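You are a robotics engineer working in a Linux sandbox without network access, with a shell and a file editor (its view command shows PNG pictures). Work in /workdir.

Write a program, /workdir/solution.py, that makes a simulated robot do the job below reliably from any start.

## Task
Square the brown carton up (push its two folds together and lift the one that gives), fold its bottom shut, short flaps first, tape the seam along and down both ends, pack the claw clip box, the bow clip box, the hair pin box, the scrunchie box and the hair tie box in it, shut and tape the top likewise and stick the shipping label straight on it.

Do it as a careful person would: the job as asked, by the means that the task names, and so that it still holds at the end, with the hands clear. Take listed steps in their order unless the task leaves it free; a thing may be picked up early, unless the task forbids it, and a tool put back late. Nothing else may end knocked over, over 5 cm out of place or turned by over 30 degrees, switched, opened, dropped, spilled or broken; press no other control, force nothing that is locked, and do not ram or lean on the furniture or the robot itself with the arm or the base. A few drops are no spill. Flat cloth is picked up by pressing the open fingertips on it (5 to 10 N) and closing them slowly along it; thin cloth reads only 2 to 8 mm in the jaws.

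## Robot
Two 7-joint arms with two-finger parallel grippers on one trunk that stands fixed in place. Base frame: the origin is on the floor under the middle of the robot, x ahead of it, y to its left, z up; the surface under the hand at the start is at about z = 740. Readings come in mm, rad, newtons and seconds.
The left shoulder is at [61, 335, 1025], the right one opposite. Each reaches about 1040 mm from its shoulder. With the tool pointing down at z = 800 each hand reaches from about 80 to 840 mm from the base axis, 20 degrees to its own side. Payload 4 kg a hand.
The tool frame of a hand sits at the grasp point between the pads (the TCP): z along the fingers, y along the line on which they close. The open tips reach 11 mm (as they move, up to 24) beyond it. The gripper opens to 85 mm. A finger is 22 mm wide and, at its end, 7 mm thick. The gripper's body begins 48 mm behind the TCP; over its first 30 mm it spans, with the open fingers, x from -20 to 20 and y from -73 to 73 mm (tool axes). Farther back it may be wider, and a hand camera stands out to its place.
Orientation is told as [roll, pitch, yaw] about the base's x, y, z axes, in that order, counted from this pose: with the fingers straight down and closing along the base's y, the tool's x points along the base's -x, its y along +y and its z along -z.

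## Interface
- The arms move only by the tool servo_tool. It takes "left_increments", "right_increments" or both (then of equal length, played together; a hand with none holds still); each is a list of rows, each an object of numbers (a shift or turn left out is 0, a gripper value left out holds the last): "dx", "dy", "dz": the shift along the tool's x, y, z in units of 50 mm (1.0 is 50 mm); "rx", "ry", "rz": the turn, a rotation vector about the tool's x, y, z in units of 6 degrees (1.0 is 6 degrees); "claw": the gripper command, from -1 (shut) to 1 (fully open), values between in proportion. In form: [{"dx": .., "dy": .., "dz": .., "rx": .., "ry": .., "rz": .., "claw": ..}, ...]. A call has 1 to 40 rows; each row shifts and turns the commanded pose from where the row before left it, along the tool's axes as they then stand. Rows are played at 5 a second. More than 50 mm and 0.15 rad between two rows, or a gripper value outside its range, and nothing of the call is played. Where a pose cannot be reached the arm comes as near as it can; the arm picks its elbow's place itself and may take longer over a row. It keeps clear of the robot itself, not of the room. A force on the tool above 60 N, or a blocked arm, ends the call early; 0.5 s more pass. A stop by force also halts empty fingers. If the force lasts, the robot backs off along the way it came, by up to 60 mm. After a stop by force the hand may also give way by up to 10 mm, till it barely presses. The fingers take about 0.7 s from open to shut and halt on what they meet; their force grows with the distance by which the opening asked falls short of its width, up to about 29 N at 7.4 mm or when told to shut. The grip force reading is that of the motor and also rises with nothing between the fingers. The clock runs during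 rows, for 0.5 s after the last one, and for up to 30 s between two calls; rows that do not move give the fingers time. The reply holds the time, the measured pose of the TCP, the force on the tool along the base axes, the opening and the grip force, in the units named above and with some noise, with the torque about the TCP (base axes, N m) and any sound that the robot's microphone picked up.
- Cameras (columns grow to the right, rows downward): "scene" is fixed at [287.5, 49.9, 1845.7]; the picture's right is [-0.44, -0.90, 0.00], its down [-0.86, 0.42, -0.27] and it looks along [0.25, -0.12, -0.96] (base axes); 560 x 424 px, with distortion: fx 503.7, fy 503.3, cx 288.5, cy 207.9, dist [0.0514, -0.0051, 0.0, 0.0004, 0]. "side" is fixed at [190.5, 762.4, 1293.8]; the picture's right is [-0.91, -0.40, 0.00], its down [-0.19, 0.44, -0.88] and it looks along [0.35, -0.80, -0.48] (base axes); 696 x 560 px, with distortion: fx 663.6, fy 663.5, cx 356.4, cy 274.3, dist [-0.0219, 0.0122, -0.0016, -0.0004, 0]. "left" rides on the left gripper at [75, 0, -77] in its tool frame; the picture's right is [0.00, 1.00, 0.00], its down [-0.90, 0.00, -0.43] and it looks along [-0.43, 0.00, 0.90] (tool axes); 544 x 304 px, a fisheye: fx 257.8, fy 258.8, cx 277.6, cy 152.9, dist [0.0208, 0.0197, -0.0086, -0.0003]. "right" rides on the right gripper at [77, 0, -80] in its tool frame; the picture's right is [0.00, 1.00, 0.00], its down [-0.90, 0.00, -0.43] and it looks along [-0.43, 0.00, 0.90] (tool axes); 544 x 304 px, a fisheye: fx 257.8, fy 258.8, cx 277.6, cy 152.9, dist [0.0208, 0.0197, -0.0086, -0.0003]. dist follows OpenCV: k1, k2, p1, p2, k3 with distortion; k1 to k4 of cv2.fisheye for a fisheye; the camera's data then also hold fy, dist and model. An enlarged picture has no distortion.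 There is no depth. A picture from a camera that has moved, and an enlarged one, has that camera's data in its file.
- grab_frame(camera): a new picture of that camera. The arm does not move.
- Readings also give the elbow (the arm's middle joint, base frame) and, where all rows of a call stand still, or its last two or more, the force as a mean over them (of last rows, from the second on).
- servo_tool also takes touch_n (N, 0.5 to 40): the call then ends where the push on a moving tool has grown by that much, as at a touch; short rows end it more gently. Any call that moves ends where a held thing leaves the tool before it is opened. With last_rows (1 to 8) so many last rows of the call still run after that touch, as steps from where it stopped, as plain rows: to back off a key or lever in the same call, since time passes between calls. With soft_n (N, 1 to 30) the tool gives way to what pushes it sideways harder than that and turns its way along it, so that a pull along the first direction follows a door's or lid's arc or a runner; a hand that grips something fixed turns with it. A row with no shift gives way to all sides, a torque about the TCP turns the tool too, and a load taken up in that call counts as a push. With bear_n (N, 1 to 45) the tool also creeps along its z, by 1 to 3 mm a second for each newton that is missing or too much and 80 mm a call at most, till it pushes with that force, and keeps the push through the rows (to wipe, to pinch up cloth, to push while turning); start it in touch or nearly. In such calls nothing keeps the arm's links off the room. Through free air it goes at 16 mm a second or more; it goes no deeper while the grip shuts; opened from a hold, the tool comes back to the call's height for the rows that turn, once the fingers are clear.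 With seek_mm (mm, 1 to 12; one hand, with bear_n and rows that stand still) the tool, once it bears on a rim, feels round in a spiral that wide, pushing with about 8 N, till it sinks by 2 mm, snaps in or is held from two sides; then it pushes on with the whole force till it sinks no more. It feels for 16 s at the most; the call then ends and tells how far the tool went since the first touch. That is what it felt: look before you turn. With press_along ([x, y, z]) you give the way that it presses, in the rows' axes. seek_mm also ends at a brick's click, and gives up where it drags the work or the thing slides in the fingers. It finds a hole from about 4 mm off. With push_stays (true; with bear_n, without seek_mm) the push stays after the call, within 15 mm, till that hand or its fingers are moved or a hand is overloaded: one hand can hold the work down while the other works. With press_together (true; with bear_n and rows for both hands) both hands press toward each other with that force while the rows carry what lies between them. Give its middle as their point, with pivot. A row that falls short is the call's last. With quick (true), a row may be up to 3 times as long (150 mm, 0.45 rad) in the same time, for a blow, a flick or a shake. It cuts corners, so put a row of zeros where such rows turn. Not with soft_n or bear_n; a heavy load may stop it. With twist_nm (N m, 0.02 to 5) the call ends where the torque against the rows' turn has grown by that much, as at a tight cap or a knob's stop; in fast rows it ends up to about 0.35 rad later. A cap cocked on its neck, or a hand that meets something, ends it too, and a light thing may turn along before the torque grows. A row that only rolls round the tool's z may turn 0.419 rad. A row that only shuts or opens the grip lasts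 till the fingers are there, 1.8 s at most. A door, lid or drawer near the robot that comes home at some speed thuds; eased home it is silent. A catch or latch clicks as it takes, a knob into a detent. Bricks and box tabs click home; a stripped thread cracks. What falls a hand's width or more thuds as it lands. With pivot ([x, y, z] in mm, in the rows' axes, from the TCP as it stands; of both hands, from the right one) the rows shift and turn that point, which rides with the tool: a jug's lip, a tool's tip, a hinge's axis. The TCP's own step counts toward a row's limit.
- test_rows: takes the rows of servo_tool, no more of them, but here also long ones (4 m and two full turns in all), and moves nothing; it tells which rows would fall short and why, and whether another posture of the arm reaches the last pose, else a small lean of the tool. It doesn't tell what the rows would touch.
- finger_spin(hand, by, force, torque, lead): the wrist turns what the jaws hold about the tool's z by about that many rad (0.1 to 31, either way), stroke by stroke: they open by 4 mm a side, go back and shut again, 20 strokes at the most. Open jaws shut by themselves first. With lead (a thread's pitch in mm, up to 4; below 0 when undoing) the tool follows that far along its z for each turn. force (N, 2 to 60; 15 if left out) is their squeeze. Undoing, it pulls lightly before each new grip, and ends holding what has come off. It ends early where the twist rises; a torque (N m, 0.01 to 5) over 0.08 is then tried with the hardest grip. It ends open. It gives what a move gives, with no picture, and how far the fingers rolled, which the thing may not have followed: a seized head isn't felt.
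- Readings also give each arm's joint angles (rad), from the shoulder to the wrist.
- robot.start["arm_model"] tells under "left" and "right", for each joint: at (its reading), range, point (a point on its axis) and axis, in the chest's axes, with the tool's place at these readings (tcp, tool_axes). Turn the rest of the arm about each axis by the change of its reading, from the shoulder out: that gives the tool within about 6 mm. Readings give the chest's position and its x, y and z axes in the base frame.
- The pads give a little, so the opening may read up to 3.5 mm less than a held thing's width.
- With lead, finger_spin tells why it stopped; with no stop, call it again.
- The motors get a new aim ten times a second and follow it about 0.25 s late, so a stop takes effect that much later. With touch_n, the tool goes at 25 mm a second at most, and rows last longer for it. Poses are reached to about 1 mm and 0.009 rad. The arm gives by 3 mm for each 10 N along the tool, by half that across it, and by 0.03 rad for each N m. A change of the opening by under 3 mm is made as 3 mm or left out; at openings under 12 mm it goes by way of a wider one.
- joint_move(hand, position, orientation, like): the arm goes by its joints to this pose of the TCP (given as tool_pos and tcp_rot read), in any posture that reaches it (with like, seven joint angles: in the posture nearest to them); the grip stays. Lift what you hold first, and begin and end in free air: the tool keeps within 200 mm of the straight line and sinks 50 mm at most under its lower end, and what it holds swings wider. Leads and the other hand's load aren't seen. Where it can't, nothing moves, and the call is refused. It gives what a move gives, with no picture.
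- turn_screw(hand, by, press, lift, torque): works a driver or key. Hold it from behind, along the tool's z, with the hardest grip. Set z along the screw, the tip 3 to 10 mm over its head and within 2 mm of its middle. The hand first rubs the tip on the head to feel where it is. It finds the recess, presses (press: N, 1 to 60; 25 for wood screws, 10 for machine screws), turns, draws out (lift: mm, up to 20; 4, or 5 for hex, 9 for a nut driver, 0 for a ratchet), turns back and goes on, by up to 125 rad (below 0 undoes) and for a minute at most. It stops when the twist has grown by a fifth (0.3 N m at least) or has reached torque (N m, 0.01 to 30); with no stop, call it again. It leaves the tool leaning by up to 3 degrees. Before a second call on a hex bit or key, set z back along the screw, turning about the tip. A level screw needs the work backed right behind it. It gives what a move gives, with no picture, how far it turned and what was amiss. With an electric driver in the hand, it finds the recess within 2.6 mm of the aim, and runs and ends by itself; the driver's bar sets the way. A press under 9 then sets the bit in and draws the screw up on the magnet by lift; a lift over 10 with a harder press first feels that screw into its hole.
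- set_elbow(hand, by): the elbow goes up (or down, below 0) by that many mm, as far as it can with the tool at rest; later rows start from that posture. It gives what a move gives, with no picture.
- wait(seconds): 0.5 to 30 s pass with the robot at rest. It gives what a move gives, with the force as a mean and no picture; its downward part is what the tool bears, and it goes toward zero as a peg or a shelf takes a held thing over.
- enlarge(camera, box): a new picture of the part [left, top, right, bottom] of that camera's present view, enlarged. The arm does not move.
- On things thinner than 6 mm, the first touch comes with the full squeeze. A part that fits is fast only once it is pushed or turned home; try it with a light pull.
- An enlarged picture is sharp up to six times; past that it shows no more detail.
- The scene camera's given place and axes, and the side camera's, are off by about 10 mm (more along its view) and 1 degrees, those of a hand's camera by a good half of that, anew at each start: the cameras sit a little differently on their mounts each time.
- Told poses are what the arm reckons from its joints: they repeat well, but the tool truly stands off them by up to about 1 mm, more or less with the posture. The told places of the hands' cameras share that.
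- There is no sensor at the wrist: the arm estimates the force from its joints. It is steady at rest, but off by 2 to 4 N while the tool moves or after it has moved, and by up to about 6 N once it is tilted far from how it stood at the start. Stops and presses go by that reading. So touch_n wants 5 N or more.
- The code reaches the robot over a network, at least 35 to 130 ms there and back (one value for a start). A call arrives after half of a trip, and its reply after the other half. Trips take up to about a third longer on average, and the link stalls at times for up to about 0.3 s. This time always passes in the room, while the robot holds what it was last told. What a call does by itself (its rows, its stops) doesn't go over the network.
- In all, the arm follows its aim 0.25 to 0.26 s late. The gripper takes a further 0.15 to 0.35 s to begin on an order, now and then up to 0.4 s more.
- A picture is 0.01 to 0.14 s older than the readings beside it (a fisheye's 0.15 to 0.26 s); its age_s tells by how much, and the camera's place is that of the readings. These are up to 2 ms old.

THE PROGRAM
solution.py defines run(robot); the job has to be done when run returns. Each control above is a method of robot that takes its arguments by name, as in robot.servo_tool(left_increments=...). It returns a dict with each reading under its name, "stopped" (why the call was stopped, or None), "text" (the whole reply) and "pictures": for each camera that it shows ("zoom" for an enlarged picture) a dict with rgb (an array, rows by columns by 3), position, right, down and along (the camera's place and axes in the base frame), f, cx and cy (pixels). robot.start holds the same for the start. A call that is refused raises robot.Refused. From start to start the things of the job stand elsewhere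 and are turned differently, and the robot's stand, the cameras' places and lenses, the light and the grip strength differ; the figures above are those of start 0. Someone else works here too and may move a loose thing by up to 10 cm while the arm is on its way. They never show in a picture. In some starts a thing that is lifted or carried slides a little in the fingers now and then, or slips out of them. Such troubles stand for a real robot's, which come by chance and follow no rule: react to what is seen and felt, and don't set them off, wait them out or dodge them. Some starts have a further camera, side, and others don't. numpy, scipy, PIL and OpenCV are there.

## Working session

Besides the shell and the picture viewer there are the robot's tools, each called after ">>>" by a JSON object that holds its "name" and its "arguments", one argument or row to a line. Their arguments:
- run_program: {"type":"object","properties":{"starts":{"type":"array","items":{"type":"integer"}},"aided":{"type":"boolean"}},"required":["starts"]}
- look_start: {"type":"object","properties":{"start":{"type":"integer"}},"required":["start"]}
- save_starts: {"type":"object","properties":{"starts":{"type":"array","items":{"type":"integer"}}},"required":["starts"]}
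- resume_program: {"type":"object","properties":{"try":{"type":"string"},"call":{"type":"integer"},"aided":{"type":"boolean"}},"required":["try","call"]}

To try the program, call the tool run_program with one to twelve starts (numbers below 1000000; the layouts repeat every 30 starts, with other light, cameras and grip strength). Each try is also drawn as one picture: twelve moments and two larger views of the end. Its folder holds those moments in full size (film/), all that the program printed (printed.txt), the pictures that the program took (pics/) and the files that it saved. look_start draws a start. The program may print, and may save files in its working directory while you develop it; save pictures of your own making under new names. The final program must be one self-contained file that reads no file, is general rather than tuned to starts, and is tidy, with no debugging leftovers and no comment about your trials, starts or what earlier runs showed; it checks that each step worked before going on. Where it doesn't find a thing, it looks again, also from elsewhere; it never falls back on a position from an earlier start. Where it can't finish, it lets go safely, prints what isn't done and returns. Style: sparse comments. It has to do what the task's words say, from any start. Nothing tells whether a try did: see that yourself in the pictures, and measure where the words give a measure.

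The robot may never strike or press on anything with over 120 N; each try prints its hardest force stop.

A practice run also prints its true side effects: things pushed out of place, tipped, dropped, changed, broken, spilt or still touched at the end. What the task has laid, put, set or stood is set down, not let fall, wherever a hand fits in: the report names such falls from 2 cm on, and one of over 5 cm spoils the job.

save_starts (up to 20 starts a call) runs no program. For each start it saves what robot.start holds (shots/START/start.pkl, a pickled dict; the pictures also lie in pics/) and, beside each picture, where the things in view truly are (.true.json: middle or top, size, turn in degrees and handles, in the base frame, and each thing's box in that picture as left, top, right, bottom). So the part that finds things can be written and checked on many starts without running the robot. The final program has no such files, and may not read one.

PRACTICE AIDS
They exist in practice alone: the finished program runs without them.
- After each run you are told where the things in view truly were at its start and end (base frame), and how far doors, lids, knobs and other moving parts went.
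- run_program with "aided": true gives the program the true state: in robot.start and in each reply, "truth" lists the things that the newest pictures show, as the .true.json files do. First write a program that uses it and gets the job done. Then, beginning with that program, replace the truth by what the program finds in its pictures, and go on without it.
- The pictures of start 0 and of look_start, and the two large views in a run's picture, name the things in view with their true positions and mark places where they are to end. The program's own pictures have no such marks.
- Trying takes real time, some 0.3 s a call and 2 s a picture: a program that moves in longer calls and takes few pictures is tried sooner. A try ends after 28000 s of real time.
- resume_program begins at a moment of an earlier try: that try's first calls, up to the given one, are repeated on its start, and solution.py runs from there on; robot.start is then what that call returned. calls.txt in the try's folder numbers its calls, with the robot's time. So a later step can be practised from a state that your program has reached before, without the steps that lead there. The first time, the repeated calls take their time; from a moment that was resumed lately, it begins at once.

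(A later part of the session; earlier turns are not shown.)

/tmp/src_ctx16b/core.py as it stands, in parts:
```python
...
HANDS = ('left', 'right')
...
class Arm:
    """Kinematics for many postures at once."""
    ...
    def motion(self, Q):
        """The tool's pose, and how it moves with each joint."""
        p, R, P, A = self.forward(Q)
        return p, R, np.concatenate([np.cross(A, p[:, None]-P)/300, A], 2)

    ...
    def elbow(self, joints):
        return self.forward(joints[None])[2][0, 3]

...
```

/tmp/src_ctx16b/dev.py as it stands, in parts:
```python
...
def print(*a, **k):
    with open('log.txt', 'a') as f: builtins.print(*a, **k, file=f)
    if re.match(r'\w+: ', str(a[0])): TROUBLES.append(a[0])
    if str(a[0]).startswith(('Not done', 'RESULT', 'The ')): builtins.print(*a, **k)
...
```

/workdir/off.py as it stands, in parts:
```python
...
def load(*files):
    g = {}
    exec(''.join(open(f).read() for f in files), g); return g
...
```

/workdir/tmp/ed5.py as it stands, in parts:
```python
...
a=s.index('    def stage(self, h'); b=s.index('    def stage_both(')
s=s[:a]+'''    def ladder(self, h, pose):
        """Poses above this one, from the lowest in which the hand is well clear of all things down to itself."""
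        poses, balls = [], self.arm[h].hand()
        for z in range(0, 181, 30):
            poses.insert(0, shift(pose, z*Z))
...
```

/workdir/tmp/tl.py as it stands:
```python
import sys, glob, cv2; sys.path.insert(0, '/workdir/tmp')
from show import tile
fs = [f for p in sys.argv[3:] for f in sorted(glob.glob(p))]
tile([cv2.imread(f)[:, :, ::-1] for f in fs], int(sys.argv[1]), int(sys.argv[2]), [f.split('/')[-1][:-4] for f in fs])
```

View /workdir/tmp/m.png

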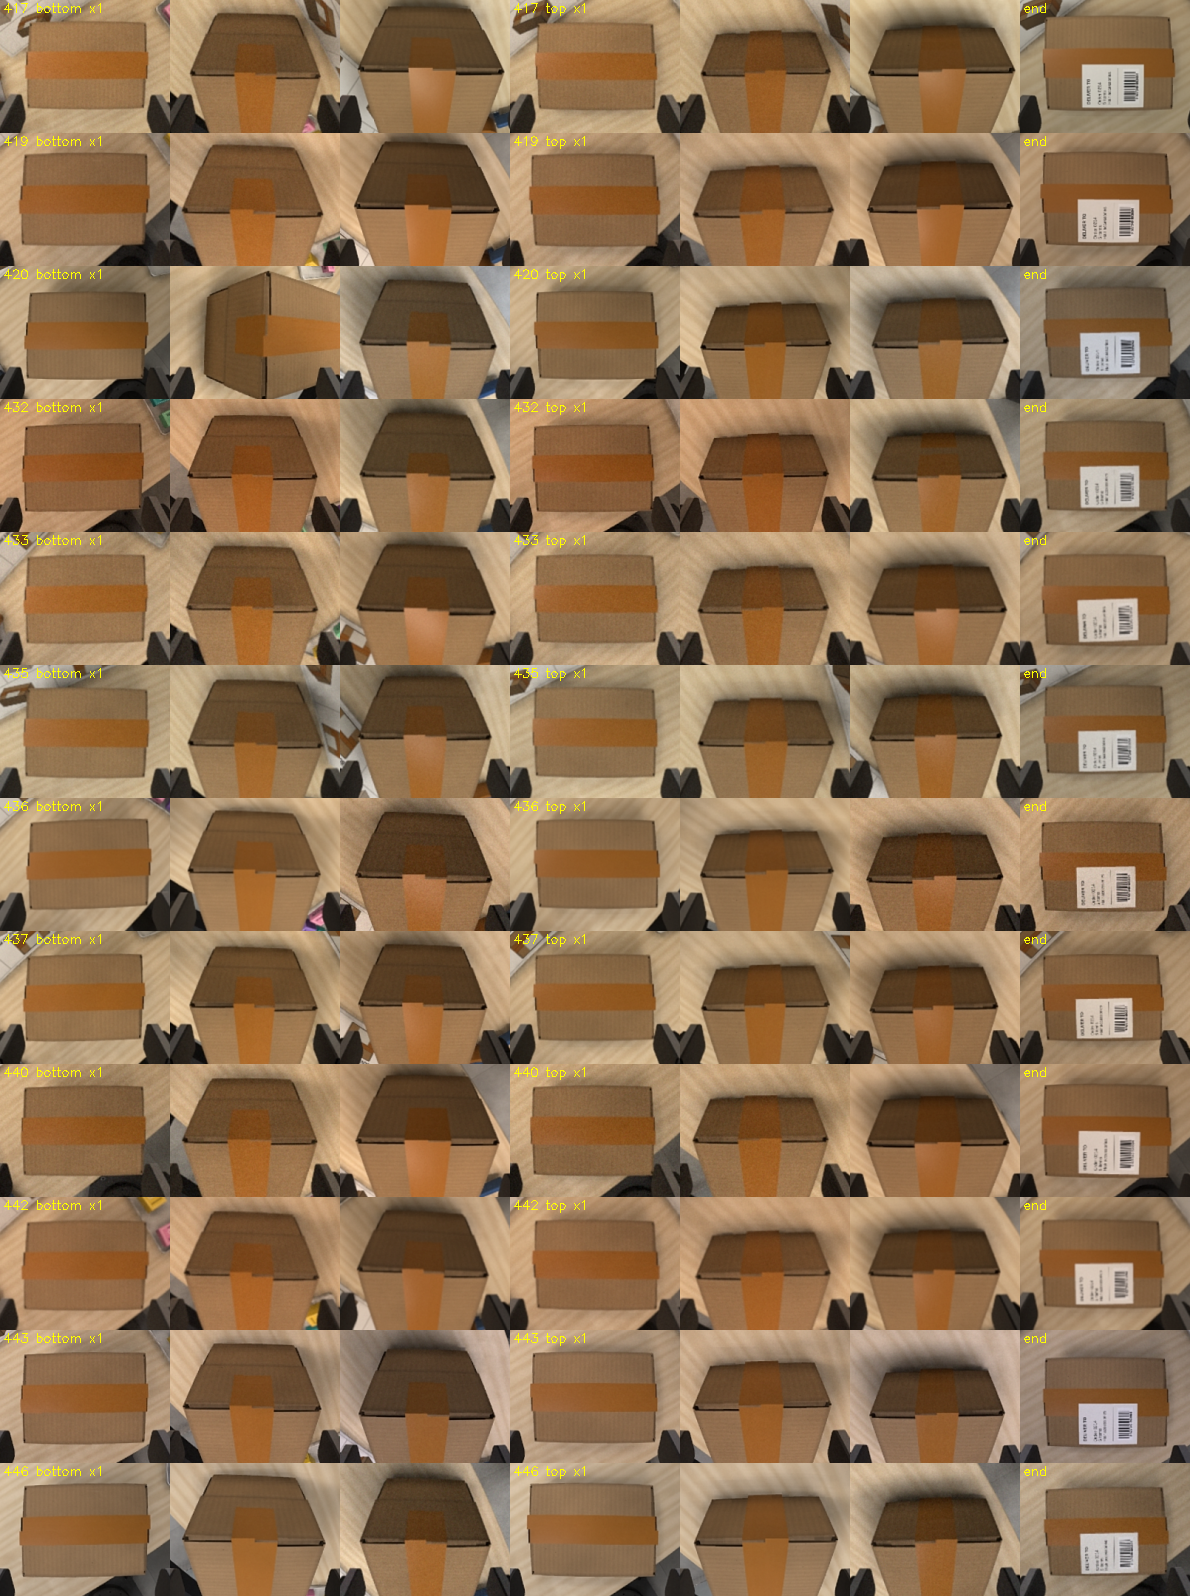

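```bash
cd /workdir && sed -n 316,340p runs/100_start433/calls.txt | awk '{printf "%s %s %s; ", $1,$2,substr($4,1,5)}'; python3 tmp/tl.py 4 380 'runs/100_start432/film/11_*' 'runs/100_start433/film/11_*' 'runs/100_start435/film/11_*' 'runs/100_start442/film/11_*'; sed -n 72,104p src/see.py
```

```text
316 642.9 servo; 317 643.6 servo; 318 645.0 servo; 319 645.9 servo; 320 647.3 servo; 321 650.8 servo; 322 654.1 servo; 323 655.2 wait; 324 655.2 grab_; 325 659.4 servo; 326 663.6 joint; 327 667.3 joint; 328 668.5 servo; 329 669.3 servo; 330 673.0 joint; 331 678.4 joint; 332 680.0 wait; 333 681.8 joint; 334 685.5 servo; 335 689.1 servo; 336 690.1 servo; 337 692.5 servo; 338 695.3 servo; 339 696.4 wait; 340 696.4 grab_;         views += [look(carton, *how) for how in ((0*X, 260, 0), (-.2*side*Y, 310, -80), (.3*X, 420, -125))]
        settle(np.zeros(6), 25)
        x, agree = fit_mount(views)
        if agree < .9:
            raise Failed(f'the {h} camera does not show the flat carton plainly')
        settle(x[3:], 3)
        self.mount[h] = x[3:], wood
        self.place, self.axis = at_height(x, TABLE), heading(x[2])
        return views

    def survey(self):
        self.room.put('things', V(560, 0, 0), 0, (700, 1500, 110))
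        self.room.put('leaflet', V(880, 0, 0), 0, (400, 900, 265))
        for _ in range(2):
            middles, radii = self.arm['right'].balls(self.joints('right')[None])
            self.room.wall = min(NEAREST_WALL, (middles[0, :, 1]-radii).min()-20)
            self.park('right', 85)
        views = self.calibrate('left')
        self.park('left')
        views += self.calibrate('right')
        near, far = table_corners(views)
        on_table = [view.within(near, far) for view in views]
        found = {'leaflet': find_leaflet(on_table), 'label': best_fit(search_label(views)), 'gun': best_fit(search_gun(views))}
        for name, (_, agree) in found.items():
            if agree < .75:
                raise Failed(f'the {name} is not plainly seen')
        self.boxes = {name: largest(views, TABLE+30, name)[1] for name in BOXES}
        self.tray = find_tray(on_table)
        self.room.set_corner(*near[:2])
        self.room.drop('things')
        self.room.put('tray', *self.tray, (218, 212, 38))
        self.note_leaflet(*found['leaflet'][0])
        self.note_label(*found['label'][0])
```

View /workdir/tmp/m.png

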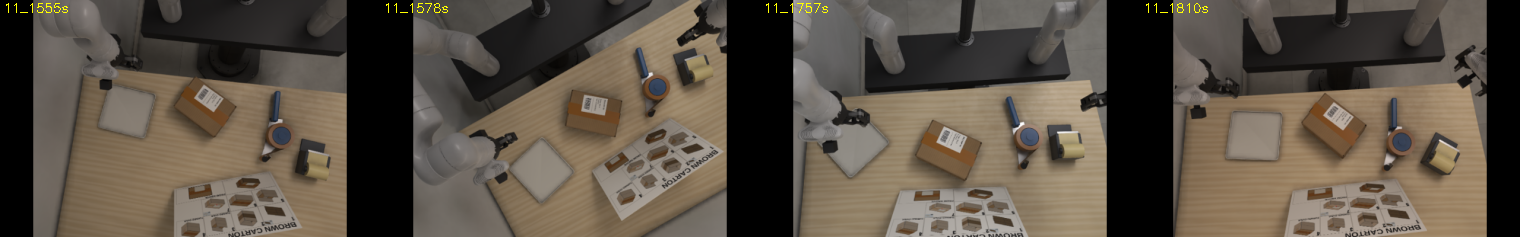

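```bash
cd /workdir && cat > tmp/op.py <<'EOF'
import glob, re, numpy as np
rows=[]
for f in sorted(glob.glob('runs/0[7-9]*/log.txt')):
    C=[l.split() for l in open(f.replace('log','calls')) if l[0].isdigit()]
    dur=[(float(b[1])-float(a[1]),a[3]) for a,b in zip(C,C[1:]) if b[3]=='joint_move']
    L=[l for l in open(f)]; ev=[]; other=None
    vec=lambda l:[np.array(x.split(),float) for x in re.findall(r'\[([-\d. e]+)\]',l)]
    for l in L:
        if 'OTHER POSTURE' in l: other=vec(l)[0]
        elif l.startswith('    jm'): ev.append((l[7],vec(l)[1],other)); other=None
    nref=sum('REFUSED joint' in l for l in L)
    if len(ev)!=len(dur): dur=[(0,'')]*len(ev)
    for k,(e,d) in enumerate(zip(ev,dur)): rows.append((f[5:17],*e,d[0],ev[k-1][1] if d[1]=='joint_move' and ev[k-1][2] is None else None))
R=[r for r in rows if r[1]=='r']; print(len(rows),len(R),sum(r[4]>0 for r in R))
for h in 'lr':
    dev=[np.abs(r[3]-r[2]).max() for r in rows if r[1]==h and r[3] is not None]; print(h,'other',np.histogram(dev,[0,.4,.7,1,2,9])[0])
print('dur',np.histogram([r[4] for r in rows if r[5] is not None],[.1,2,3,3.5,4,4.5,5,6,20])[0])
for r in [r for r in rows if r[3] is not None and np.abs(r[3]-r[2]).max()>.9][-10:]: print(r[0][:3],r[1],r[2],r[3],round(r[4],1))
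print('long')
for r in [r for r in rows if r[5] is not None and r[4]>4.3][-8:]: print(r[0][:3],r[1],r[5],r[2],r[3] is not None,round(r[4],1))
EOF
python3 tmp/op.py | sed 's/  */ /g'; grep -l "upper arm" runs/0[7-9]*/log.txt runs/09[45]*/printed.txt | tr '\n' ' '
```

```text
5515 2490 2421
l other [ 5 15 6 13 1]
r other [11 9 4 2 1]
dur [ 132 2199 981 318 36 15 10 12]
086 r [ 0. -0.9 -0. 1.7 1.1 0.1 0.9] [-2.1 -0.6 0.3 1.7 0.8 -1.8 -0.4] 8.2
086 l [-1.6 1.4 -1.9 1.7 -0.9 -0.4 1.2] [-1.4 0.6 -0.8 1.7 -2.1 0.7 1.6] 5.5
086 l [-2.1 1.5 -2.2 2. -0.9 -0.7 1.3] [-1.7 0.3 -0.4 2. -2.1 1. 1.5] 8.8
091 l [-2.2 -1.1 -1. 1.9 0.8 -0. -2. ] [-0.8 0.2 -1. 1.9 2.1 1.7 -2.2] 5.7
091 l [-1.5 1.2 -2.6 1.7 0.4 0.7 0.4] [-2. 0.8 -2. 1.6 -0.9 1. 1.5] 6.0
099 r [-0.1 -1.1 0.1 1.5 1.8 -0.3 -1.9] [-2. -0.3 0.7 1.5 0.3 -1.9 -2.8] 6.7
099 l [ 0.6 -0.7 0.3 1.5 1.2 0.1 -1.7] [-0.8 -0.4 0.3 1.5 1.1 -1. -2.5] 3.4
099 l [-1.4 1.2 -2.3 1.5 -1. -0.9 1.5] [-1.6 0.4 -1.2 1.5 -2.1 0.2 1.6] 6.6
099 l [-1.4 1.5 -2.4 1.2 -1.3 -0.6 1.6] [-1.6 1. -1.3 1.2 -1.3 0.2 0.7] 6.6
099 l [-1.6 1.3 -2.3 1.8 -1.1 -0.9 2.1] [-1.7 0.3 -0.9 1.8 -2. 0.5 2. ] 7.4
long
099 l [-0.2 0.8 -0.9 1.5 -1.2 -1.7 1.9] [-0.5 0.6 -0.6 2. -0.3 -1.3 1.5] False 4.5
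099 l [-1.5 1.5 -2. 1.4 -1.2 -0.7 1.7] [-1.8 1.4 -1.4 1.4 -0.7 0.4 0.8] False 4.5
099 r [ 0.3 -0.4 0.5 1.5 2.4 -0.9 -2.3] [-0.1 -1.1 0.1 1.5 1.8 -0.3 -1.9] True 6.7
099 l [-2.7 0. -2.3 0.8 -0. 0.1 -0.8] [-2.4 -0.4 -2.4 1.8 -1. 1. -1. ] False 8.3
099 l [ 0.2 0.4 -0.5 1.2 0.5 1.4 1.1] [ 1.2 0.8 -0.4 1.8 1.5 1.5 1.8] False 5.1
099 l [-1.1 -0.1 -1.8 1.3 -0.2 1.2 0.7] [-0.4 0.5 -2.1 0.7 0.5 1.7 0.9] False 7.2
099 l [-0.4 0.5 -2.1 0.7 0.5 1.7 0.9] [ 0.6 0.4 -1.3 1.5 1.2 1.3 1.8] False 5.6
099 r [ 0.3 -0.2 0.4 1.3 2.2 -0.7 -2.5] [ 0. -0.6 -0.1 1. 1.3 0.1 -2.3] True 4.4
runs/083_start131/log.txt runs/085_start131/log.txt 
```

```bash
cd /workdir && cat > tmp/op2.py <<'EOF'
import glob, re, pickle
exec(open('src/core.py').read())
st=pickle.load(open(sorted(glob.glob('shots/*/start.pkl'))[0],'rb')); A={h[0]:Arm(st,h) for h in HANDS}
vec=lambda l:[np.array(x.split(),float) for x in re.findall(r'\[([-\d. e]+)\]',l)]
rows=[]
for f in sorted(glob.glob('runs/0[7-9]*/log.txt')):
    other=None; first=True
    for l in open(f):
        if 'OTHER POSTURE' in l: other=vec(l)[0]
        elif l.startswith('    jm'): rows.append((l[7],vec(l)[1],int(other is not None))); other=None
        elif 'REFUSED joint' in l: rows.append((l.split()[2][0],vec(l)[1],2))
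K=np.array([r[2] for r in rows]); Q=np.array([r[1] for r in rows])
ag=np.array([np.linalg.svd(A[r[0]].motion(r[1][None])[2],compute_uv=False)[0,-1] for r in rows])
ends=np.array([np.minimum(r[1]-A[r[0]].low,A[r[0]].high-r[1]).min() for r in rows])
el=np.array([A[r[0]].elbow(r[1])*(1,1 if r[0]=='l' else -1,1) for r in rows])
def H(n,x,e,m=True): print(n,' '.join('%g:%d/%d/%d'%(a,*[np.sum((x>=a)&(x<b)&(K==k)&m) for k in (0,1,2)]) for a,b in zip(e,e[1:])))
H('agility',ag,[0,.02,.04,.06,.08,.1,.13,.16,.2,1]); H('ends',ends,[-1,.1,.2,.3,.4,.6,9]); H('j6',abs(Q[:,5]),[0,.15,.35,.55,.8,1.2,3]); H('j2',abs(Q[:,1]),[0,.15,.35,.55,.8,1.15,3])
H('elbow y',el[:,1],[-200,0,50,100,200,400,600,700,900],ag>.1)
EOF
python3 tmp/op2.py
```

```text
agility 0:36/2/2 0.02:105/7/3 0.04:82/1/2 0.06:205/4/12 0.08:145/4/12 0.1:206/4/10 0.13:266/4/15 0.16:389/4/22 0.2:4014/37/67
ends -1:6/0/0 0.1:197/0/1 0.2:434/3/5 0.3:913/13/13 0.4:1308/11/27 0.6:2590/40/99
j6 0:309/16/3 0.15:399/8/31 0.35:392/4/25 0.55:502/10/17 0.8:1242/15/43 1.2:2604/14/26
j2 0:935/19/48 0.15:1567/5/44 0.35:1479/2/21 0.55:873/9/10 0.8:481/15/11 1.15:113/17/11
elbow y -200:10/0/0 0:44/2/1 50:82/1/3 100:380/1/10 200:3258/18/75 400:944/14/11 600:108/3/9 700:49/10/5
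```

```bash
cd /workdir && cat > tmp/op3.py <<'EOF'
import io, contextlib
with contextlib.redirect_stdout(io.StringIO()): exec(open('tmp/op.py').read())
allrows=rows
exec(open('tmp/op2.py').read().split('rows=[]')[0])
R=[r for r in allrows if r[1]=='r']
for r in sorted([r for r in R if r[3] is not None], key=lambda r:-np.abs(r[3]-r[2]).max())[:15]:
    print(r[0][:3], r[2], '%.1f'%np.abs(r[3]-r[2]).max(), 'elbow', int(A['r'].elbow(r[2])[1]), int(A['r'].elbow(r[3])[1]))
Q=np.array([r[2] for r in R]); O=np.array([r[3] is not None and np.abs(r[3]-r[2]).max()>.39 for r in R])
for lo,hi in ((-2,-.85),(-.85,-.55),(-.55,-.25),(-.25,.25),(.25,2)):
    print('j2',lo,[ '%d/%d'%(np.sum(m&O),np.sum(m)) for a,b in ((0,.35),(.35,.8),(.8,3)) for m in [(Q[:,1]>lo)&(Q[:,1]<hi)&(abs(Q[:,5])>=a)&(abs(Q[:,5])<b)]])
EOF
python3 tmp/op3.py | sed 's/  */ /g'
```

```text
086 [ 0. -0.9 -0. 1.7 1.1 0.1 0.9] 2.1 elbow -335 -123
099 [-0.1 -1.1 0.1 1.5 1.8 -0.3 -1.9] 1.9 elbow -298 -217
070 [-0.4 0. -0.6 2.2 0. 0.9 -0.3] 1.6 elbow -334 -328
070 [-0.4 0. -0.5 2.2 0. 0.9 -0.4] 0.8 elbow -334 -334
070 [-0. -0.7 -0.2 1.1 1.5 -0.1 -2.6] 0.8 elbow -335 -481
086 [ 0. -0.8 0.5 1.3 2.1 -0.5 -2.2] 0.7 elbow -336 -241
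086 [-0.1 -0.6 0.2 1.7 1.7 -0.1 -2.8] 0.7 elbow -311 -163
099 [ 0. -0.6 -0.1 1. 1.3 0.1 -2.3] 0.6 elbow -335 -450
075 [ 0.2 0.5 0.5 0.7 1.5 -0. -2.1] 0.5 elbow -295 -302
091 [ 0.4 -0.6 -0.2 1.7 0.5 0.3 1.1] 0.5 elbow -428 -469
099 [ 0.8 -0. 0.7 1.4 -0.2 1.7 -2.1] 0.5 elbow -331 -334
075 [-0.2 -0. -0.1 1.7 1.2 -0.1 0.3] 0.4 elbow -335 -335
075 [-1.4 0. -1. 0.7 2.7 -1.1 -2.7] 0.4 elbow -326 -330
091 [ 0.2 0. -0.4 1.9 1.3 0.2 -0.6] 0.4 elbow -336 -334
091 [ 0.1 0. -0.7 1.5 1. 0. -0.1] 0.4 elbow -337 -335
j2 -2 ['2/2', '0/0', '0/1']
j2 -0.85 ['5/8', '1/3', '0/12']
j2 -0.55 ['0/30', '0/17', '0/98']
j2 -0.25 ['3/138', '0/146', '4/596']
j2 0.25 ['1/126', '0/147', '0/1166']
```

```bash
cd /workdir && cmp solution.py /tmp/final_b.py && echo same && wc -l solution.py && ls src && grep -n "def swing" -A70 src/core.py
```

```text
same
1992 solution.py
arms7.py
base0.py
calib0.py
calib_sift.py
cam.py
core.py
core_old.py
dev.py
dev2.py
explain.py
eyes.py
geo.py
job.py
kin0.py
layouts.py
mv0.py
mv1.py
see.py
see_sim.py
see_truth.py
shapes.py
vision.py
468:    def swing(self, h, goals):
469-        """Goes by the joints to one of these postures, in legs so short that the arm keeps to the planned way."""
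470-        arm, here = self.arm[h], self.joints(h)
471-        goals = goals[self.random.integers(len(goals), size=400)]
472-        astray = self.random.normal(0, np.linspace(0, .6, 400)[:, None], goals.shape)
473-        via = np.clip((here+goals)/2+astray, arm.low+.3, arm.high-.3)
474-        ways = np.r_[np.linspace(here, via, 16), np.linspace(via, goals, 16)]
475-        free = V(*[self.clearance(h, Q, None, False) for Q in ways])
476-        tried = np.max([np.sum(cdist(Q, arm.refused, 'chebyshev') < .25, 1) for Q in ways], 0)
477-        lengths = np.abs([via-here, goals-via]).max(2)
478-        flips_load = (np.minimum(via[:, 5]*here[5], goals[:, 5]*here[5]) < .4*abs(here[5]))*(len(arm.load) > 0)
479-        i = np.argmin(lengths.sum(0)*(1+20*np.exp(-free/20).mean(0))+2*(np.abs(goals[:, 5]) > 1.75)+6*flips_load+tried/2)
480-        if free[:, i].min() < min(0, free[0, i], free[-1, i])-8:
481-            return
482-        for a, b, length in zip((here, via[i]), (via[i], goals[i]), lengths[:, i]):
483-            for posture in np.linspace(a, b, int(length)+2)[1:]:
484-                if not self.jump(h, posture):
485-                    return
486-
487-    def stage_both(self, pairs, gap):
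488-        """Each arm leaves room for the other's elbow."""
489-        routes = {h: [pair[i] for pair in pairs] for i, h in enumerate(HANDS)}
490-        Q, margin = self.postures('right', routes['right'], ('carton',), True)
491-        inward = V(*[self.arm['right'].elbow(joints)[1]+330 for joints in Q])
492-        joints = Q[np.argmax(np.minimum(margin, 30)-.03*np.abs(inward))]
493-        for h, other in (HANDS, HANDS[::-1]):
494-            with self.kept_free(self.sweep(other, joints, routes[other], 3)-(0, 0, 0, 25)):
495-                self.stage(h, routes[h], gap, alone=True)
496-            joints = self.joints(h)
497-
498-    def ease_both(self, pairs):
499-        return min(self.ease(h, [pair[i] for pair in pairs]) for i, h in enumerate(HANDS))
500-
501-    def resting_place(self, h):
502-        return V(430, 330 if h == 'left' else max(-400, self.room.wall+215), 1110)
503-
504-    def park(self, h, gap=None):
505-        poses = [(self.resting_place(h), frame(-Z, heading(yaw))) for yaw in (0, 60, -60, 120, -120)]
506-        self.stage(h, [max(poses, key=lambda pose: min(self.directly(h, [pose]), 40))], gap)
507-        if abs(self.arm[h].elbow(self.joints(h))[1]) < 270:
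508-            self.call('set_elbow', hand=h, by=300)
509-
510-    def jump(self, h, posture):
511-        (place,), (R,), *_ = self.arm[h].forward(posture[None])
512-        angles = Rotation.from_matrix(R @ DOWN.T).as_euler('xyz')
513-        try:
514-            reply = self.call('joint_move', hand=h, position=place.tolist(), orientation=angles.tolist(), like=posture.tolist())
515-        except Failed:
516-            self.arm[h].refused = np.r_[self.arm[h].refused[-7:], [posture]]
517-            return False
518-        self.aim[h] = self.pose(h)
519-        if reply['stopped']:
520-            raise Failed(reply['stopped'])
521-        return np.abs(self.joints(h)-posture).max() < .4
```

```bash
cd /workdir && sed -n 1,470p src/core.py
```

```text
"""Squares up a flat carton, shuts and tapes its bottom, packs five boxes, shuts and tapes its top, and labels it.

Only the hand cameras are used. Lengths are in mm and angles in degrees; a pose is a place and a rotation matrix.
"""
import re
from contextlib import contextmanager, suppress
from copy import copy

import cv2
import numpy as np
from scipy.spatial.distance import cdist
from scipy.spatial.transform import Rotation

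DEG = np.pi/180
X, Y, Z = np.eye(3)
DOWN = np.diag([-1., 1., -1.])
HANDS = ('left', 'right')
TABLE, NEAREST_EDGE, NEAREST_WALL = 740., 190., -500.
NO_LOAD = np.zeros((0, 4))


class Failed(Exception):
    pass


class NoWay(Failed):
    pass


# Vectors and poses

def V(*a):
    return np.array(a, float)


def norm(v):
    return np.linalg.norm(v, axis=-1)


def unit(v):
    return v/norm(v)[..., None]


def level(v):
    return unit(V(v[0], v[1], 0))


def heading(deg):
    return V(np.cos(deg*DEG), np.sin(deg*DEG), 0)


def bearing(v):
    return np.arctan2(v[1], v[0])/DEG


def across(v):
    return np.cross(Z, v)


def wrap(deg, period=360):
    return (deg+period/2) % period-period/2


def at_height(p, z):
    return V(p[0], p[1], z)


def turn(axis, deg):
    return Rotation.from_rotvec(unit(axis)*deg*DEG).as_matrix()


def placed(points, places, yaws):
    """The points, turned and shifted to each of the places."""
    turns = Rotation.from_rotvec(np.outer(yaws*DEG, Z)).as_matrix()
    return np.einsum('kij,...j->k...i', turns, points)+places.reshape(-1, *[1]*(points.ndim-1), 3)


def rotvec(R):
    return Rotation.from_matrix(R).as_rotvec()


def frame(z, x):
    z = unit(z)
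    x = unit(x-z*(z @ x))
    return np.column_stack([x, np.cross(z, x), z])


def first_good(options, score, good=30):
    """The first option that scores well, or else the best."""
    scored = []
    for option in options:
        scored.append((score(option), option))
        if scored[-1][0] >= good:
            return option
    return max(scored, key=lambda s: s[0])[1]


def balls_at(poses, balls):
    return np.array([np.c_[p+balls[:, :3] @ R.T, balls[:, 3]] for p, R in poses])


def tip_reach(gap):
    return 24.3-57*(1-np.sqrt(1-(gap/114-.103)**2))


def at_tip(tip, R, gap=0.):
    return tip-R[:, 2]*tip_reach(gap), R


def shift(pose, d):
    return pose[0]+d, pose[1]


def steps_between(a, b, step, angle):
    return max(1, int(np.ceil(max(norm(b[0]-a[0])/step, norm(rotvec(a[1].T @ b[1]))/DEG/angle)-1e-6)))


def line(a, b, n):
    w = rotvec(a[1].T @ b[1])
    return [(a[0]+(b[0]-a[0])*k/n, a[1] @ Rotation.from_rotvec(w*k/n).as_matrix()) for k in range(1, n+1)]


def dense(start, ways, step=40., angle=8.):
    """Fills in rows between the given poses, equally many for each hand."""
    out = {h: [] for h in ways}
    for k in range(max(map(len, ways.values()))):
        ends = {h: (out[h][-1] if out[h] else start[h], w[min(k, len(w)-1)]) for h, w in ways.items()}
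        n = max(steps_between(*e, step, angle) for e in ends.values())
        for h, e in ends.items():
            out[h] += line(*e, n)
    return out


# Moving the arms

class Arm:
    """Kinematics for many postures at once."""
    WRIST = V((0, 0, -309, 58), (0, 0, -215, 50))
    RADII = V(58, 60, 52, 52, 58, 50, 48)
    HAND = V((-10, 0, -108, 47), (0, 42, -65, 30), (0, -42, -65, 30), (84, 0, -102, 21), (58, 0, -157, 35))

    def __init__(self, start, hand):
        m = start['arm_model'][hand]
        origin, axes = V(*start['chest position']), np.array(start['chest axes']).T
        self.zero = V(*m['at'])
        self.low, self.high = np.array(m['range']).T
        self.points = np.array(m['point']) @ axes.T+origin
        self.axes = unit(np.array(m['axis'])) @ axes.T
        self.tcp, self.tool = axes @ m['tcp']+origin, axes @ np.array(m['tool_axes']).T
        self.cross = np.array([np.cross(a, np.eye(3)).T for a in self.axes])
        self.shoulder = self.points[1]
        self.load, self.gap, self.bend = NO_LOAD, 85., 0
        self.refused = np.zeros((0, 7))

    def forward(self, Q):
        d = (Q-self.zero)[:, :, None, None]
        turns = np.eye(3)+np.sin(d)*self.cross+(1-np.cos(d))*(self.cross @ self.cross)
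        R, t = np.tile(np.eye(3), (len(Q), 1, 1)), np.zeros((len(Q), 3))
        P, A = [], []
        for i in range(7):
            P.append(R @ self.points[i]+t)
            A.append(R @ self.axes[i])
            R = R @ turns[:, i]
            t = P[-1]-R @ self.points[i]
        return R @ self.tcp+t, R @ self.tool, np.stack(P, 1), np.stack(A, 1)

    def motion(self, Q):
        """The tool's pose, and how it moves with each joint."""
        p, R, P, A = self.forward(Q)
        return p, R, np.concatenate([np.cross(A, p[:, None]-P)/300, A], 2)

    def solve(self, Q, pose, rounds):
        """Moves the joints as little as possible, as the arm's own control does."""
        for k in range(rounds+1):
            p, R, Jt = self.motion(Q)
            e = np.c_[(pose[0]-p)/300, rotvec(pose[1] @ R.transpose(0, 2, 1))]
            if k == rounds:
                return Q, norm(e)
            dq = (Jt @ np.linalg.solve(Jt.transpose(0, 2, 1) @ Jt+1e-3*np.eye(6), e[..., None]))[..., 0]
            dq *= np.minimum(1, .4/(np.abs(dq).max(1, keepdims=True)+1e-9))
            Q = np.clip(Q+dq, self.low, self.high)

    def comfort(self, Q):
        """The margin from the joints' ends, from singular postures, and from a straight or wrongly bent wrist."""
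        ends, agility = np.minimum(Q-self.low, self.high-Q).min(1), np.linalg.svd(self.motion(Q)[2], compute_uv=False)[:, -1]
        return np.minimum.reduce([250*ends, 400*agility-25, 12+70*np.abs(Q[:, 5])*(self.bend*Q[:, 5] >= 0)])

    def elbow(self, joints):
        return self.forward(joints[None])[2][0, 3]

    def hand(self):
        return np.r_[[(0, 0, 0, 22+.35*self.gap)], self.HAND, self.load]

    def balls(self, Q):
        """Middles and radii of balls that cover the links, the fingertips, the hand and its load."""
        p, R, P, _ = self.forward(Q)
        shoulder, elbow, wrist, flange = P[:, 1], P[:, 3], P[:, 5], P[:, 6]
        links = np.stack([.4*shoulder+.6*elbow, elbow, (2*elbow+wrist)/3, (elbow+2*wrist)/3, wrist, (wrist+flange)/2, flange], 1)
        hand = self.hand()
        return np.concatenate([links, p[:, None]+hand[:, :3] @ R.transpose(0, 2, 1)], 1), np.r_[self.RADII, hand[:, 3]]


class Room:
    """What the arms must keep clear of: the table, the wall on its right, the shelf above it, and boxes around things."""

    def __init__(self):
        self.boxes = {}
        self.put('pole', V(-35, 0, 0), 0, (80, 80, 1200))
        self.set_corner(NEAREST_EDGE, NEAREST_WALL)

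    def set_corner(self, edge, wall):
        self.edge, self.wall = edge, wall
        self.boxes['shelf'] = V(edge+830, 0, 1930), np.eye(3), V(300, 1500, 500)

    def put(self, name, middle, yaw, size):
        self.boxes[name] = at_height(middle, TABLE), turn(Z, yaw), V(size[0]/2, size[1]/2, size[2])

    def drop(self, thing):
        self.boxes = {name: box for name, box in self.boxes.items() if name.split()[0] != thing}

    def distance(self, P, skip=()):
        d = P[..., 1]-self.wall
        if 'table' not in skip:
            d = np.minimum(d, P[..., 2]-TABLE)
        for name, (middle, R, half) in self.boxes.items():
            if name.split()[0] not in skip:
                o = np.abs((P-middle) @ R)-half
                d = np.minimum(d, norm(np.maximum(o, 0))+np.minimum(o.max(-1), 0))
        return d


class Bot:
    """Moves the arms along poses, clear of the room and of each other."""

    def __init__(self, robot):
        self.robot, self.last = robot, robot.start
        self.arm = {h: Arm(robot.start, h) for h in HANDS}
        self.room = Room()
        self.random = np.random.default_rng(0)
        self.aim = {h: self.pose(h) for h in HANDS}
        self.heard, self.carrying, self.reserved = '', set(), NO_LOAD

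    def call(self, name, **args):
        try:
            reply = getattr(self.robot, name)(**args)
        except self.robot.Refused as reason:
            raise Failed(str(reason))
        if 'left_tool_pos' in reply:
            self.last = reply
            for h in HANDS:
                self.arm[h].gap = self.gap(h)
        self.room.wall += 15*('right upper arm leant' in reply['text'])
        self.heard += ' '.join(row for row in reply['text'].split('\n') if row.startswith('heard'))
        return reply

    def pose(self, h):
        return V(*self.last[h+'_tool_pos']), Rotation.from_euler('xyz', self.last[h+'_tcp_rot']).as_matrix() @ DOWN

    def joints(self, h):
        return V(*self.last[h+'_joint angles'])

    def force(self, h):
        return V(*self.last[h+'_wrist_force'])

    def gap(self, h):
        return self.last[h+'_finger_gap']

    def lag(self, h):
        """How far the tool stands off its aim, which grows with the force on it."""
        return self.pose(h)[0]-self.aim[h][0]

    def wait(self, seconds):
        self.call('wait', seconds=seconds)

    def rows(self, h, path, gap):
        rows, (p, R) = [], self.aim[h]
        for q, S in path:
            values = np.r_[R.T @ (q-p)/50, rotvec(R.T @ S)/DEG/6]
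            rows.append(dict(zip(('dx', 'dy', 'dz', 'rx', 'ry', 'rz'), values.tolist())))
            p, R = q, S
        if gap is not None:
            rows[0]['claw'] = float(np.clip(gap/42.5-1, -1, 1))
        return rows

    def rows_off_wall(self, path, least=90):
        """How many rows surely leave the right elbow clear of the wall."""
        arm, Q = self.arm['right'], self.joints('right')[None]
        for k, pose in enumerate(path):
            before, Q = Q, arm.solve(Q, pose, 2)[0]
            least += 30*norm(Q-before)[0]
            if arm.elbow(Q[0])[1] < self.room.wall+least:
                return k
        return len(path)

    def mind_wall(self, path):
        """Raises the elbow where it nears the wall; tells how many rows may be played."""
        if self.rows_off_wall(path[:4]) < len(path[:4]):
            self.call('set_elbow', hand='right', by=300)
            if not self.rows_off_wall(path[:1], 70):
                raise Failed('the right elbow would meet the wall')
        return max(1, self.rows_off_wall(path))

    def free_elbow(self):
        """Takes a right elbow that has come too near the wall off it, by the joints."""
        arm, here = self.arm['right'], self.joints('right')
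        if arm.elbow(here)[1] < self.room.wall+75:
            goals = np.clip(here+self.random.normal(0, .15, (400, 7)), arm.low+.15, arm.high-.15)
            free = np.mean([self.clearance('right', Q, None, False) for Q in np.linspace(here, goals, 5)[1:]], 0)
            self.jump('right', goals[np.argmax(free+np.minimum(arm.balls(goals)[0][:, 1, 1], self.room.wall+140))])

    def play(self, paths, gaps, **options):
        """Plays the rows; tells whether an expected touch ended them."""
        done, total = 0, len(next(iter(paths.values())))
        while done < total:
            n = min(40, total-done)
            if 'right' in paths:
                n = self.mind_wall(paths['right'][done:done+n])
            part = {h: p[done:done+n] for h, p in paths.items()}
            increments = {h+'_increments': self.rows(h, p, gaps.get(h)) for h, p in part.items()}
            reply = self.call('servo_tool', **increments, **options)
            done += n
            short = [row for row in reply['text'].split('\n') if 'out of reach' in row]
            trouble = reply['stopped'] or (short and short[0])
            if not trouble:
                self.aim.update({h: p[-1] for h, p in part.items()})
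                continue
            # A stop takes the push out of both arms.
            idle = {h: self.aim[h] for h in HANDS if h not in paths}
            self.aim = {h: self.pose(h) for h in HANDS}
            if 'as much as was asked' in trouble:
                return True
            if 'left the tool' not in trouble or any(h+' hand' in trouble for h in self.carrying):
                raise Failed(trouble)
            for h, aim in idle.items():
                self.go(h, aim)
            row = done-n+int(re.search(r'\d+', trouble)[0])
            return self.play(dense(self.aim, {h: p[row-1:] for h, p in paths.items()}), gaps, **options)
        return False

    def go(self, h, *poses, step=40., angle=8., gap=None, **options):
        return self.play(dense(self.aim, {h: poses}, step, angle), {h: gap}, **options)

    def both(self, *pairs, step=40., angle=8., **options):
        ways = {h: [pair[i] for pair in pairs] for i, h in enumerate(HANDS)}
        return self.play(dense(self.aim, ways, step, angle), {}, **options)

    def nudge(self, h, d, **options):
        return self.go(h, shift(self.aim[h], d), **options)

    def grip(self, h, gap):
        self.play({h: [self.aim[h]]*6}, {h: gap})

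    @contextmanager
    def kept_free(self, balls):
        """Reserves these balls for the other arm's work."""
        self.reserved = balls
        try:
            yield
        finally:
            self.reserved = NO_LOAD

    def clearance(self, h, Q, touch, alone):
        """With touch, the hand is at work: it may meet the table and the things named."""
        B, r = self.arm[h].balls(Q)
        free = self.room.distance(B)-r
        if touch is not None:
            free[:, 5:7] = self.room.distance(B[:, 5:7], touch)-r[5:7]
            free[:, 7] = 1e3
            free[:, 8:] = self.room.distance(B[:, 8:], ('table', *touch))-r[8:]+15
            apart = (cdist(B.reshape(-1, 3), self.reserved[:, :3])-self.reserved[:, 3]).min(1, initial=1e3).reshape(free.shape)
            free = np.minimum(free, apart-r+15*(np.arange(len(r)) > 6))
        free[:, 1] = np.minimum(free[:, 1], B[:, 1, 1]-self.room.wall-85)
        for side, arm in self.arm.items():
            trunk = np.linspace(at_height(arm.shoulder, 700), arm.shoulder, 6)
            free[:, 3:] = np.minimum(free[:, 3:], norm(B[:, 3:, None]-trunk).min(2)-r[3:]-55)
            if side != h and not alone:
                other, radii = arm.balls(self.joints(side)[None])
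                free = np.minimum(free, (norm(B[:, :, None]-other[0])-radii).min(2)-r+15)
        return free.min(1)

    def hand_room(self, poses):
        """How near the gripper comes to anything but the table and the carton."""
        B = balls_at(poses, Arm.HAND)
        return (self.room.distance(B[..., :3], ('table', 'carton'))-B[..., 3]).min()

    def follow(self, h, Q, start, route, touch=None, alone=False):
        """Where each posture ends on this route, and its least margin on the way."""
        arm, margin = self.arm[h], np.full(len(Q), 1e3)
        for pose in dense({h: start}, {h: route}, 50, 10)[h]:
            Q, miss = arm.solve(Q, pose, 3)
            margin = np.minimum.reduce([margin, arm.comfort(Q), self.clearance(h, Q, touch, alone), 100-miss*2e4])
        return Q, margin

    def sweep(self, h, joints, route, balls=None):
        """The balls that the arm passes through on this route."""
        arm, Q, passed = self.arm[h], joints[None], []
        for pose in dense({h: route[0]}, {h: route}, 50, 10)[h]:
            Q = arm.solve(Q, pose, 3)[0]
            middles, radii = arm.balls(Q)
            passed.append(np.c_[middles[0], radii][:balls])
        return np.concatenate(passed)

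    def postures(self, h, route, touch, alone):
        seeds = self.random.uniform((-1.8, 0, -2, .5, -2.8, -1.9, -2.9), (1.8, 1.9, 2, 2.4, 2.8, 1.9, 2.9), (128, 7))
        seeds[0] = self.joints(h)
        Q, miss = self.arm[h].solve(seeds, route[0], 25)
        Q = Q[np.argsort(miss)[:max(1, np.sum(miss < 2e-3))]]
        return Q, self.follow(h, Q, route[0], route, touch, alone)[1]

    def ease(self, h, route, touch=('carton',), alone=True):
        """The margin that the best posture keeps on this route."""
        return self.postures(h, route, touch, alone)[1].max()

    def directly(self, h, route, touch=('carton',), alone=False):
        """The margin kept by going to the route in a straight line and along it."""
        q, there = self.follow(h, self.joints(h)[None], self.aim[h], route[:1])
        return min(there[0]+10, self.follow(h, q, route[0], route, touch, alone)[1][0])

    def choose(self, h, routes, touch=('carton',)):
        """A route that the arm can take as it stands, or else the easiest."""
        route = first_good(routes, lambda r: self.directly(h, r, touch), 25)
        return route if self.directly(h, route, touch) >= 25 else first_good(routes, lambda r: self.ease(h, r, touch, False))

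    def ladder(self, h, pose):
        """Poses above this one, from the lowest in which the hand is well clear of all things down to itself."""
        poses, balls = [], self.arm[h].hand()
        for z in range(0, 181, 30):
            poses.insert(0, shift(pose, z*Z))
            if (self.room.distance(poses[0][0]+balls[:, :3] @ pose[1].T)-balls[:, 3]).min() > 45:
                break
        return poses

    def stage(self, h, route, gap=None, touch=('carton',), alone=False):
        """Goes to the route's first pose, in a posture that is good for all of it."""
        first, pace = route[0], dict(step=25, angle=5) if len(self.arm[h].load) else {}
        best = self.directly(h, route, touch, alone)
        if best < 25:
            here = self.joints(h)[None]
            risen = first_good(self.ladder(h, self.aim[h]), lambda p: self.follow(h, here, self.aim[h], [p], touch)[1][0], 5)
            self.go(h, risen, **pace)
            enough = min(25, self.ease(h, route, touch, alone)-8)
            route = [first_good(self.ladder(h, first), lambda p: self.ease(h, [p]+route, touch, alone), enough)]+route
            best = self.change_posture(h, route, touch, alone)
        self.go(h, route[0], first, gap=gap, **pace)
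        self.true_up(h)
        return best

    def true_up(self, h):
        """Each stop shifts the robot's aim a little off the one kept here; in free air the two can be matched again."""
        if norm(self.lag(h)) > 1.8:
            self.wait(.5)
            wanted, self.aim[h] = self.aim[h], self.pose(h)
            self.go(h, wanted)

    def change_posture(self, h, route, touch, alone):
        for _ in range(8):
            best = self.directly(h, route, touch, alone)
            if best >= 25:
                return best
            Q, margin = first_good((self.postures(h, route, touch, alone) for _ in range(4)), lambda found: found[1].max(), 10)
            margin = np.minimum(margin, self.clearance(h, Q, None, False)+10)
            if best > np.clip(margin.max()-7, -10, 18):
                return best
            if margin.max() > -10:
                self.swing(h, Q[margin > min(margin.max()-4, 32)])
        raise NoWay(f'the {h} arm has no clear way')

    def swing(self, h, goals):
        """Goes by the joints to one of these postures, in legs so short that the arm keeps to the planned way."""
        arm, here = self.arm[h], self.joints(h)
```

```bash
cd /workdir && ls && ls tries 2>/dev/null | tail -30; ls tmp | head -100
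```

```text
__pycache__
build.py
exp
ikstudy.py
mk.sh
mont.py
off.py
pics
runs
shots
sim.py
solution.py
src
start0
tmp
tools.py
E7.pkl
a.py
all0.png
all1.png
cal_055_start0.pkl
cal_056_start61.pkl
cal_056_start62.pkl
cal_056_start64.pkl
cal_056_start67.pkl
cal_059_start31.pkl
cal_059_start32.pkl
cal_059_start33.pkl
cal_059_start38.pkl
cal_059_start41.pkl
cal_059_start45.pkl
cal_059_start51.pkl
cal_059_start58.pkl
col.py
col2.py
e.py
ed.py
ed1.py
ed2.py
ed3.py
ed4.py
ed5.py
ed6.py
ed7.py
ed8.py
ed9.py
edges.pkl
far.py
g1.py
g2.py
g3.py
hk.py
jm.py
k9.py
l.py
lag.py
lag2.py
lay.py
lay2.py
lay3.py
layouts.pkl
logs.py
m.png
map1.py
map2.py
map3.py
map4.py
mr.py
op.py
op2.py
op3.py
q.py
ref.py
s.txt
s60.py
show.py
sim.txt
sim14a.txt
sim_all.txt
st1.py
st2.py
st3.py
st4.py
st5.py
sub.py
t1.py
t2.py
t3.py
t4.py
t5.py
tl.py
tr.py
v.py
v1.py
v10.py
v11.py
v12.py
v2.py
v3.py
v4.py
v5.py
v6.py
v6b.py
v7.py
v8.py
v9.py
v_left0.png
v_left1.png
v_left2.png
v_left3.png
v_left4.png
v_left5.png
v_left6.png
v_left7.png
v_right0.png
v_right1.png
```

```bash
cd /workdir && cat tmp/jm.py; ls runs | tail -20; ls runs/100_start433 ; cat runs/100_start433/printed.txt; grep -n -i "knock" runs/100_start433/calls.txt | head
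```

```text
import sys,re,glob,pickle; sys.path.insert(0,'/workdir')
from off import *
import numpy as np
G=load('src/core.py'); globals().update(G)
st=pickle.load(open(glob.glob('shots/*/start.pkl')[0],'rb'))
arm={h[0]:Arm(st,h) for h in HANDS}
def arr(s): return [np.array(list(map(float,x.split()))) for x in re.findall(r'\[([^\]]*)\]',s)]
rows=[]
for f in sorted(glob.glob('runs/070_*/log.txt')):
    last={}; gun=False
    for l in open(f):
        if l.startswith('take_gun'): gun=True
        if l.startswith('put_gun'): gun=False
        if 'REFUSED joint_move' in l:
            h=l.split()[2][0]; A=arr(l); rows.append(('REF',f[-10:-8],h,gun,A[3],A[1],l.split()[3:6]))
        elif l.strip().startswith('jm'):
            h=l.split()[1]; A=arr(l)
            if h in last: rows.append(('ok',f[-10:-8],h,gun,last[h],A[1],''))
            last={h:A[1]}
        elif 'OTHER' not in l: last={}
for k,s,h,gun,a,b,why in rows:
    if not (gun and h=='l') and k=='ok': continue
    Q=np.linspace(a,b,11); p,R,P,_=arm[h].forward(Q); u=unit(p[-1]-p[0]); d=p-p[0]; off=norm(d-np.outer(d@u,u)).max()
    tz=np.arcsin(R[:,2,2])/DEG; up=R[:,2,:]; tilt=np.arccos(np.clip(up@up[0],-1,1))/DEG
    print(k,s,h,int(gun),'dq %.1f off %3d sink %3d tz %4d %4d rot %3d tilt %3d q6 %.1f %.1f z %d'%(np.abs(a-b).max(),off,min(p[0,2],p[-1,2])-p[:,2].min(),tz[0],tz[-1],norm(rotvec(R[0].T@R[-1]))/DEG,tilt.max(),a[5],b[5],p[-1,2]))
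099_start375
099_start376
099_start377
099_start380
099_start382
099_start383
099_start384
099_start386
100_start417
100_start419
100_start420
100_start432
100_start433
100_start435
100_start436
100_start437
100_start440
100_start442
100_start443
100_start446
calls.txt
film
film.png
pics
printed.txt
solution.py
turn_to: stopped (right hand): the arm was blocked (upper arm on something outside); the commanded pose is now the measured one
```

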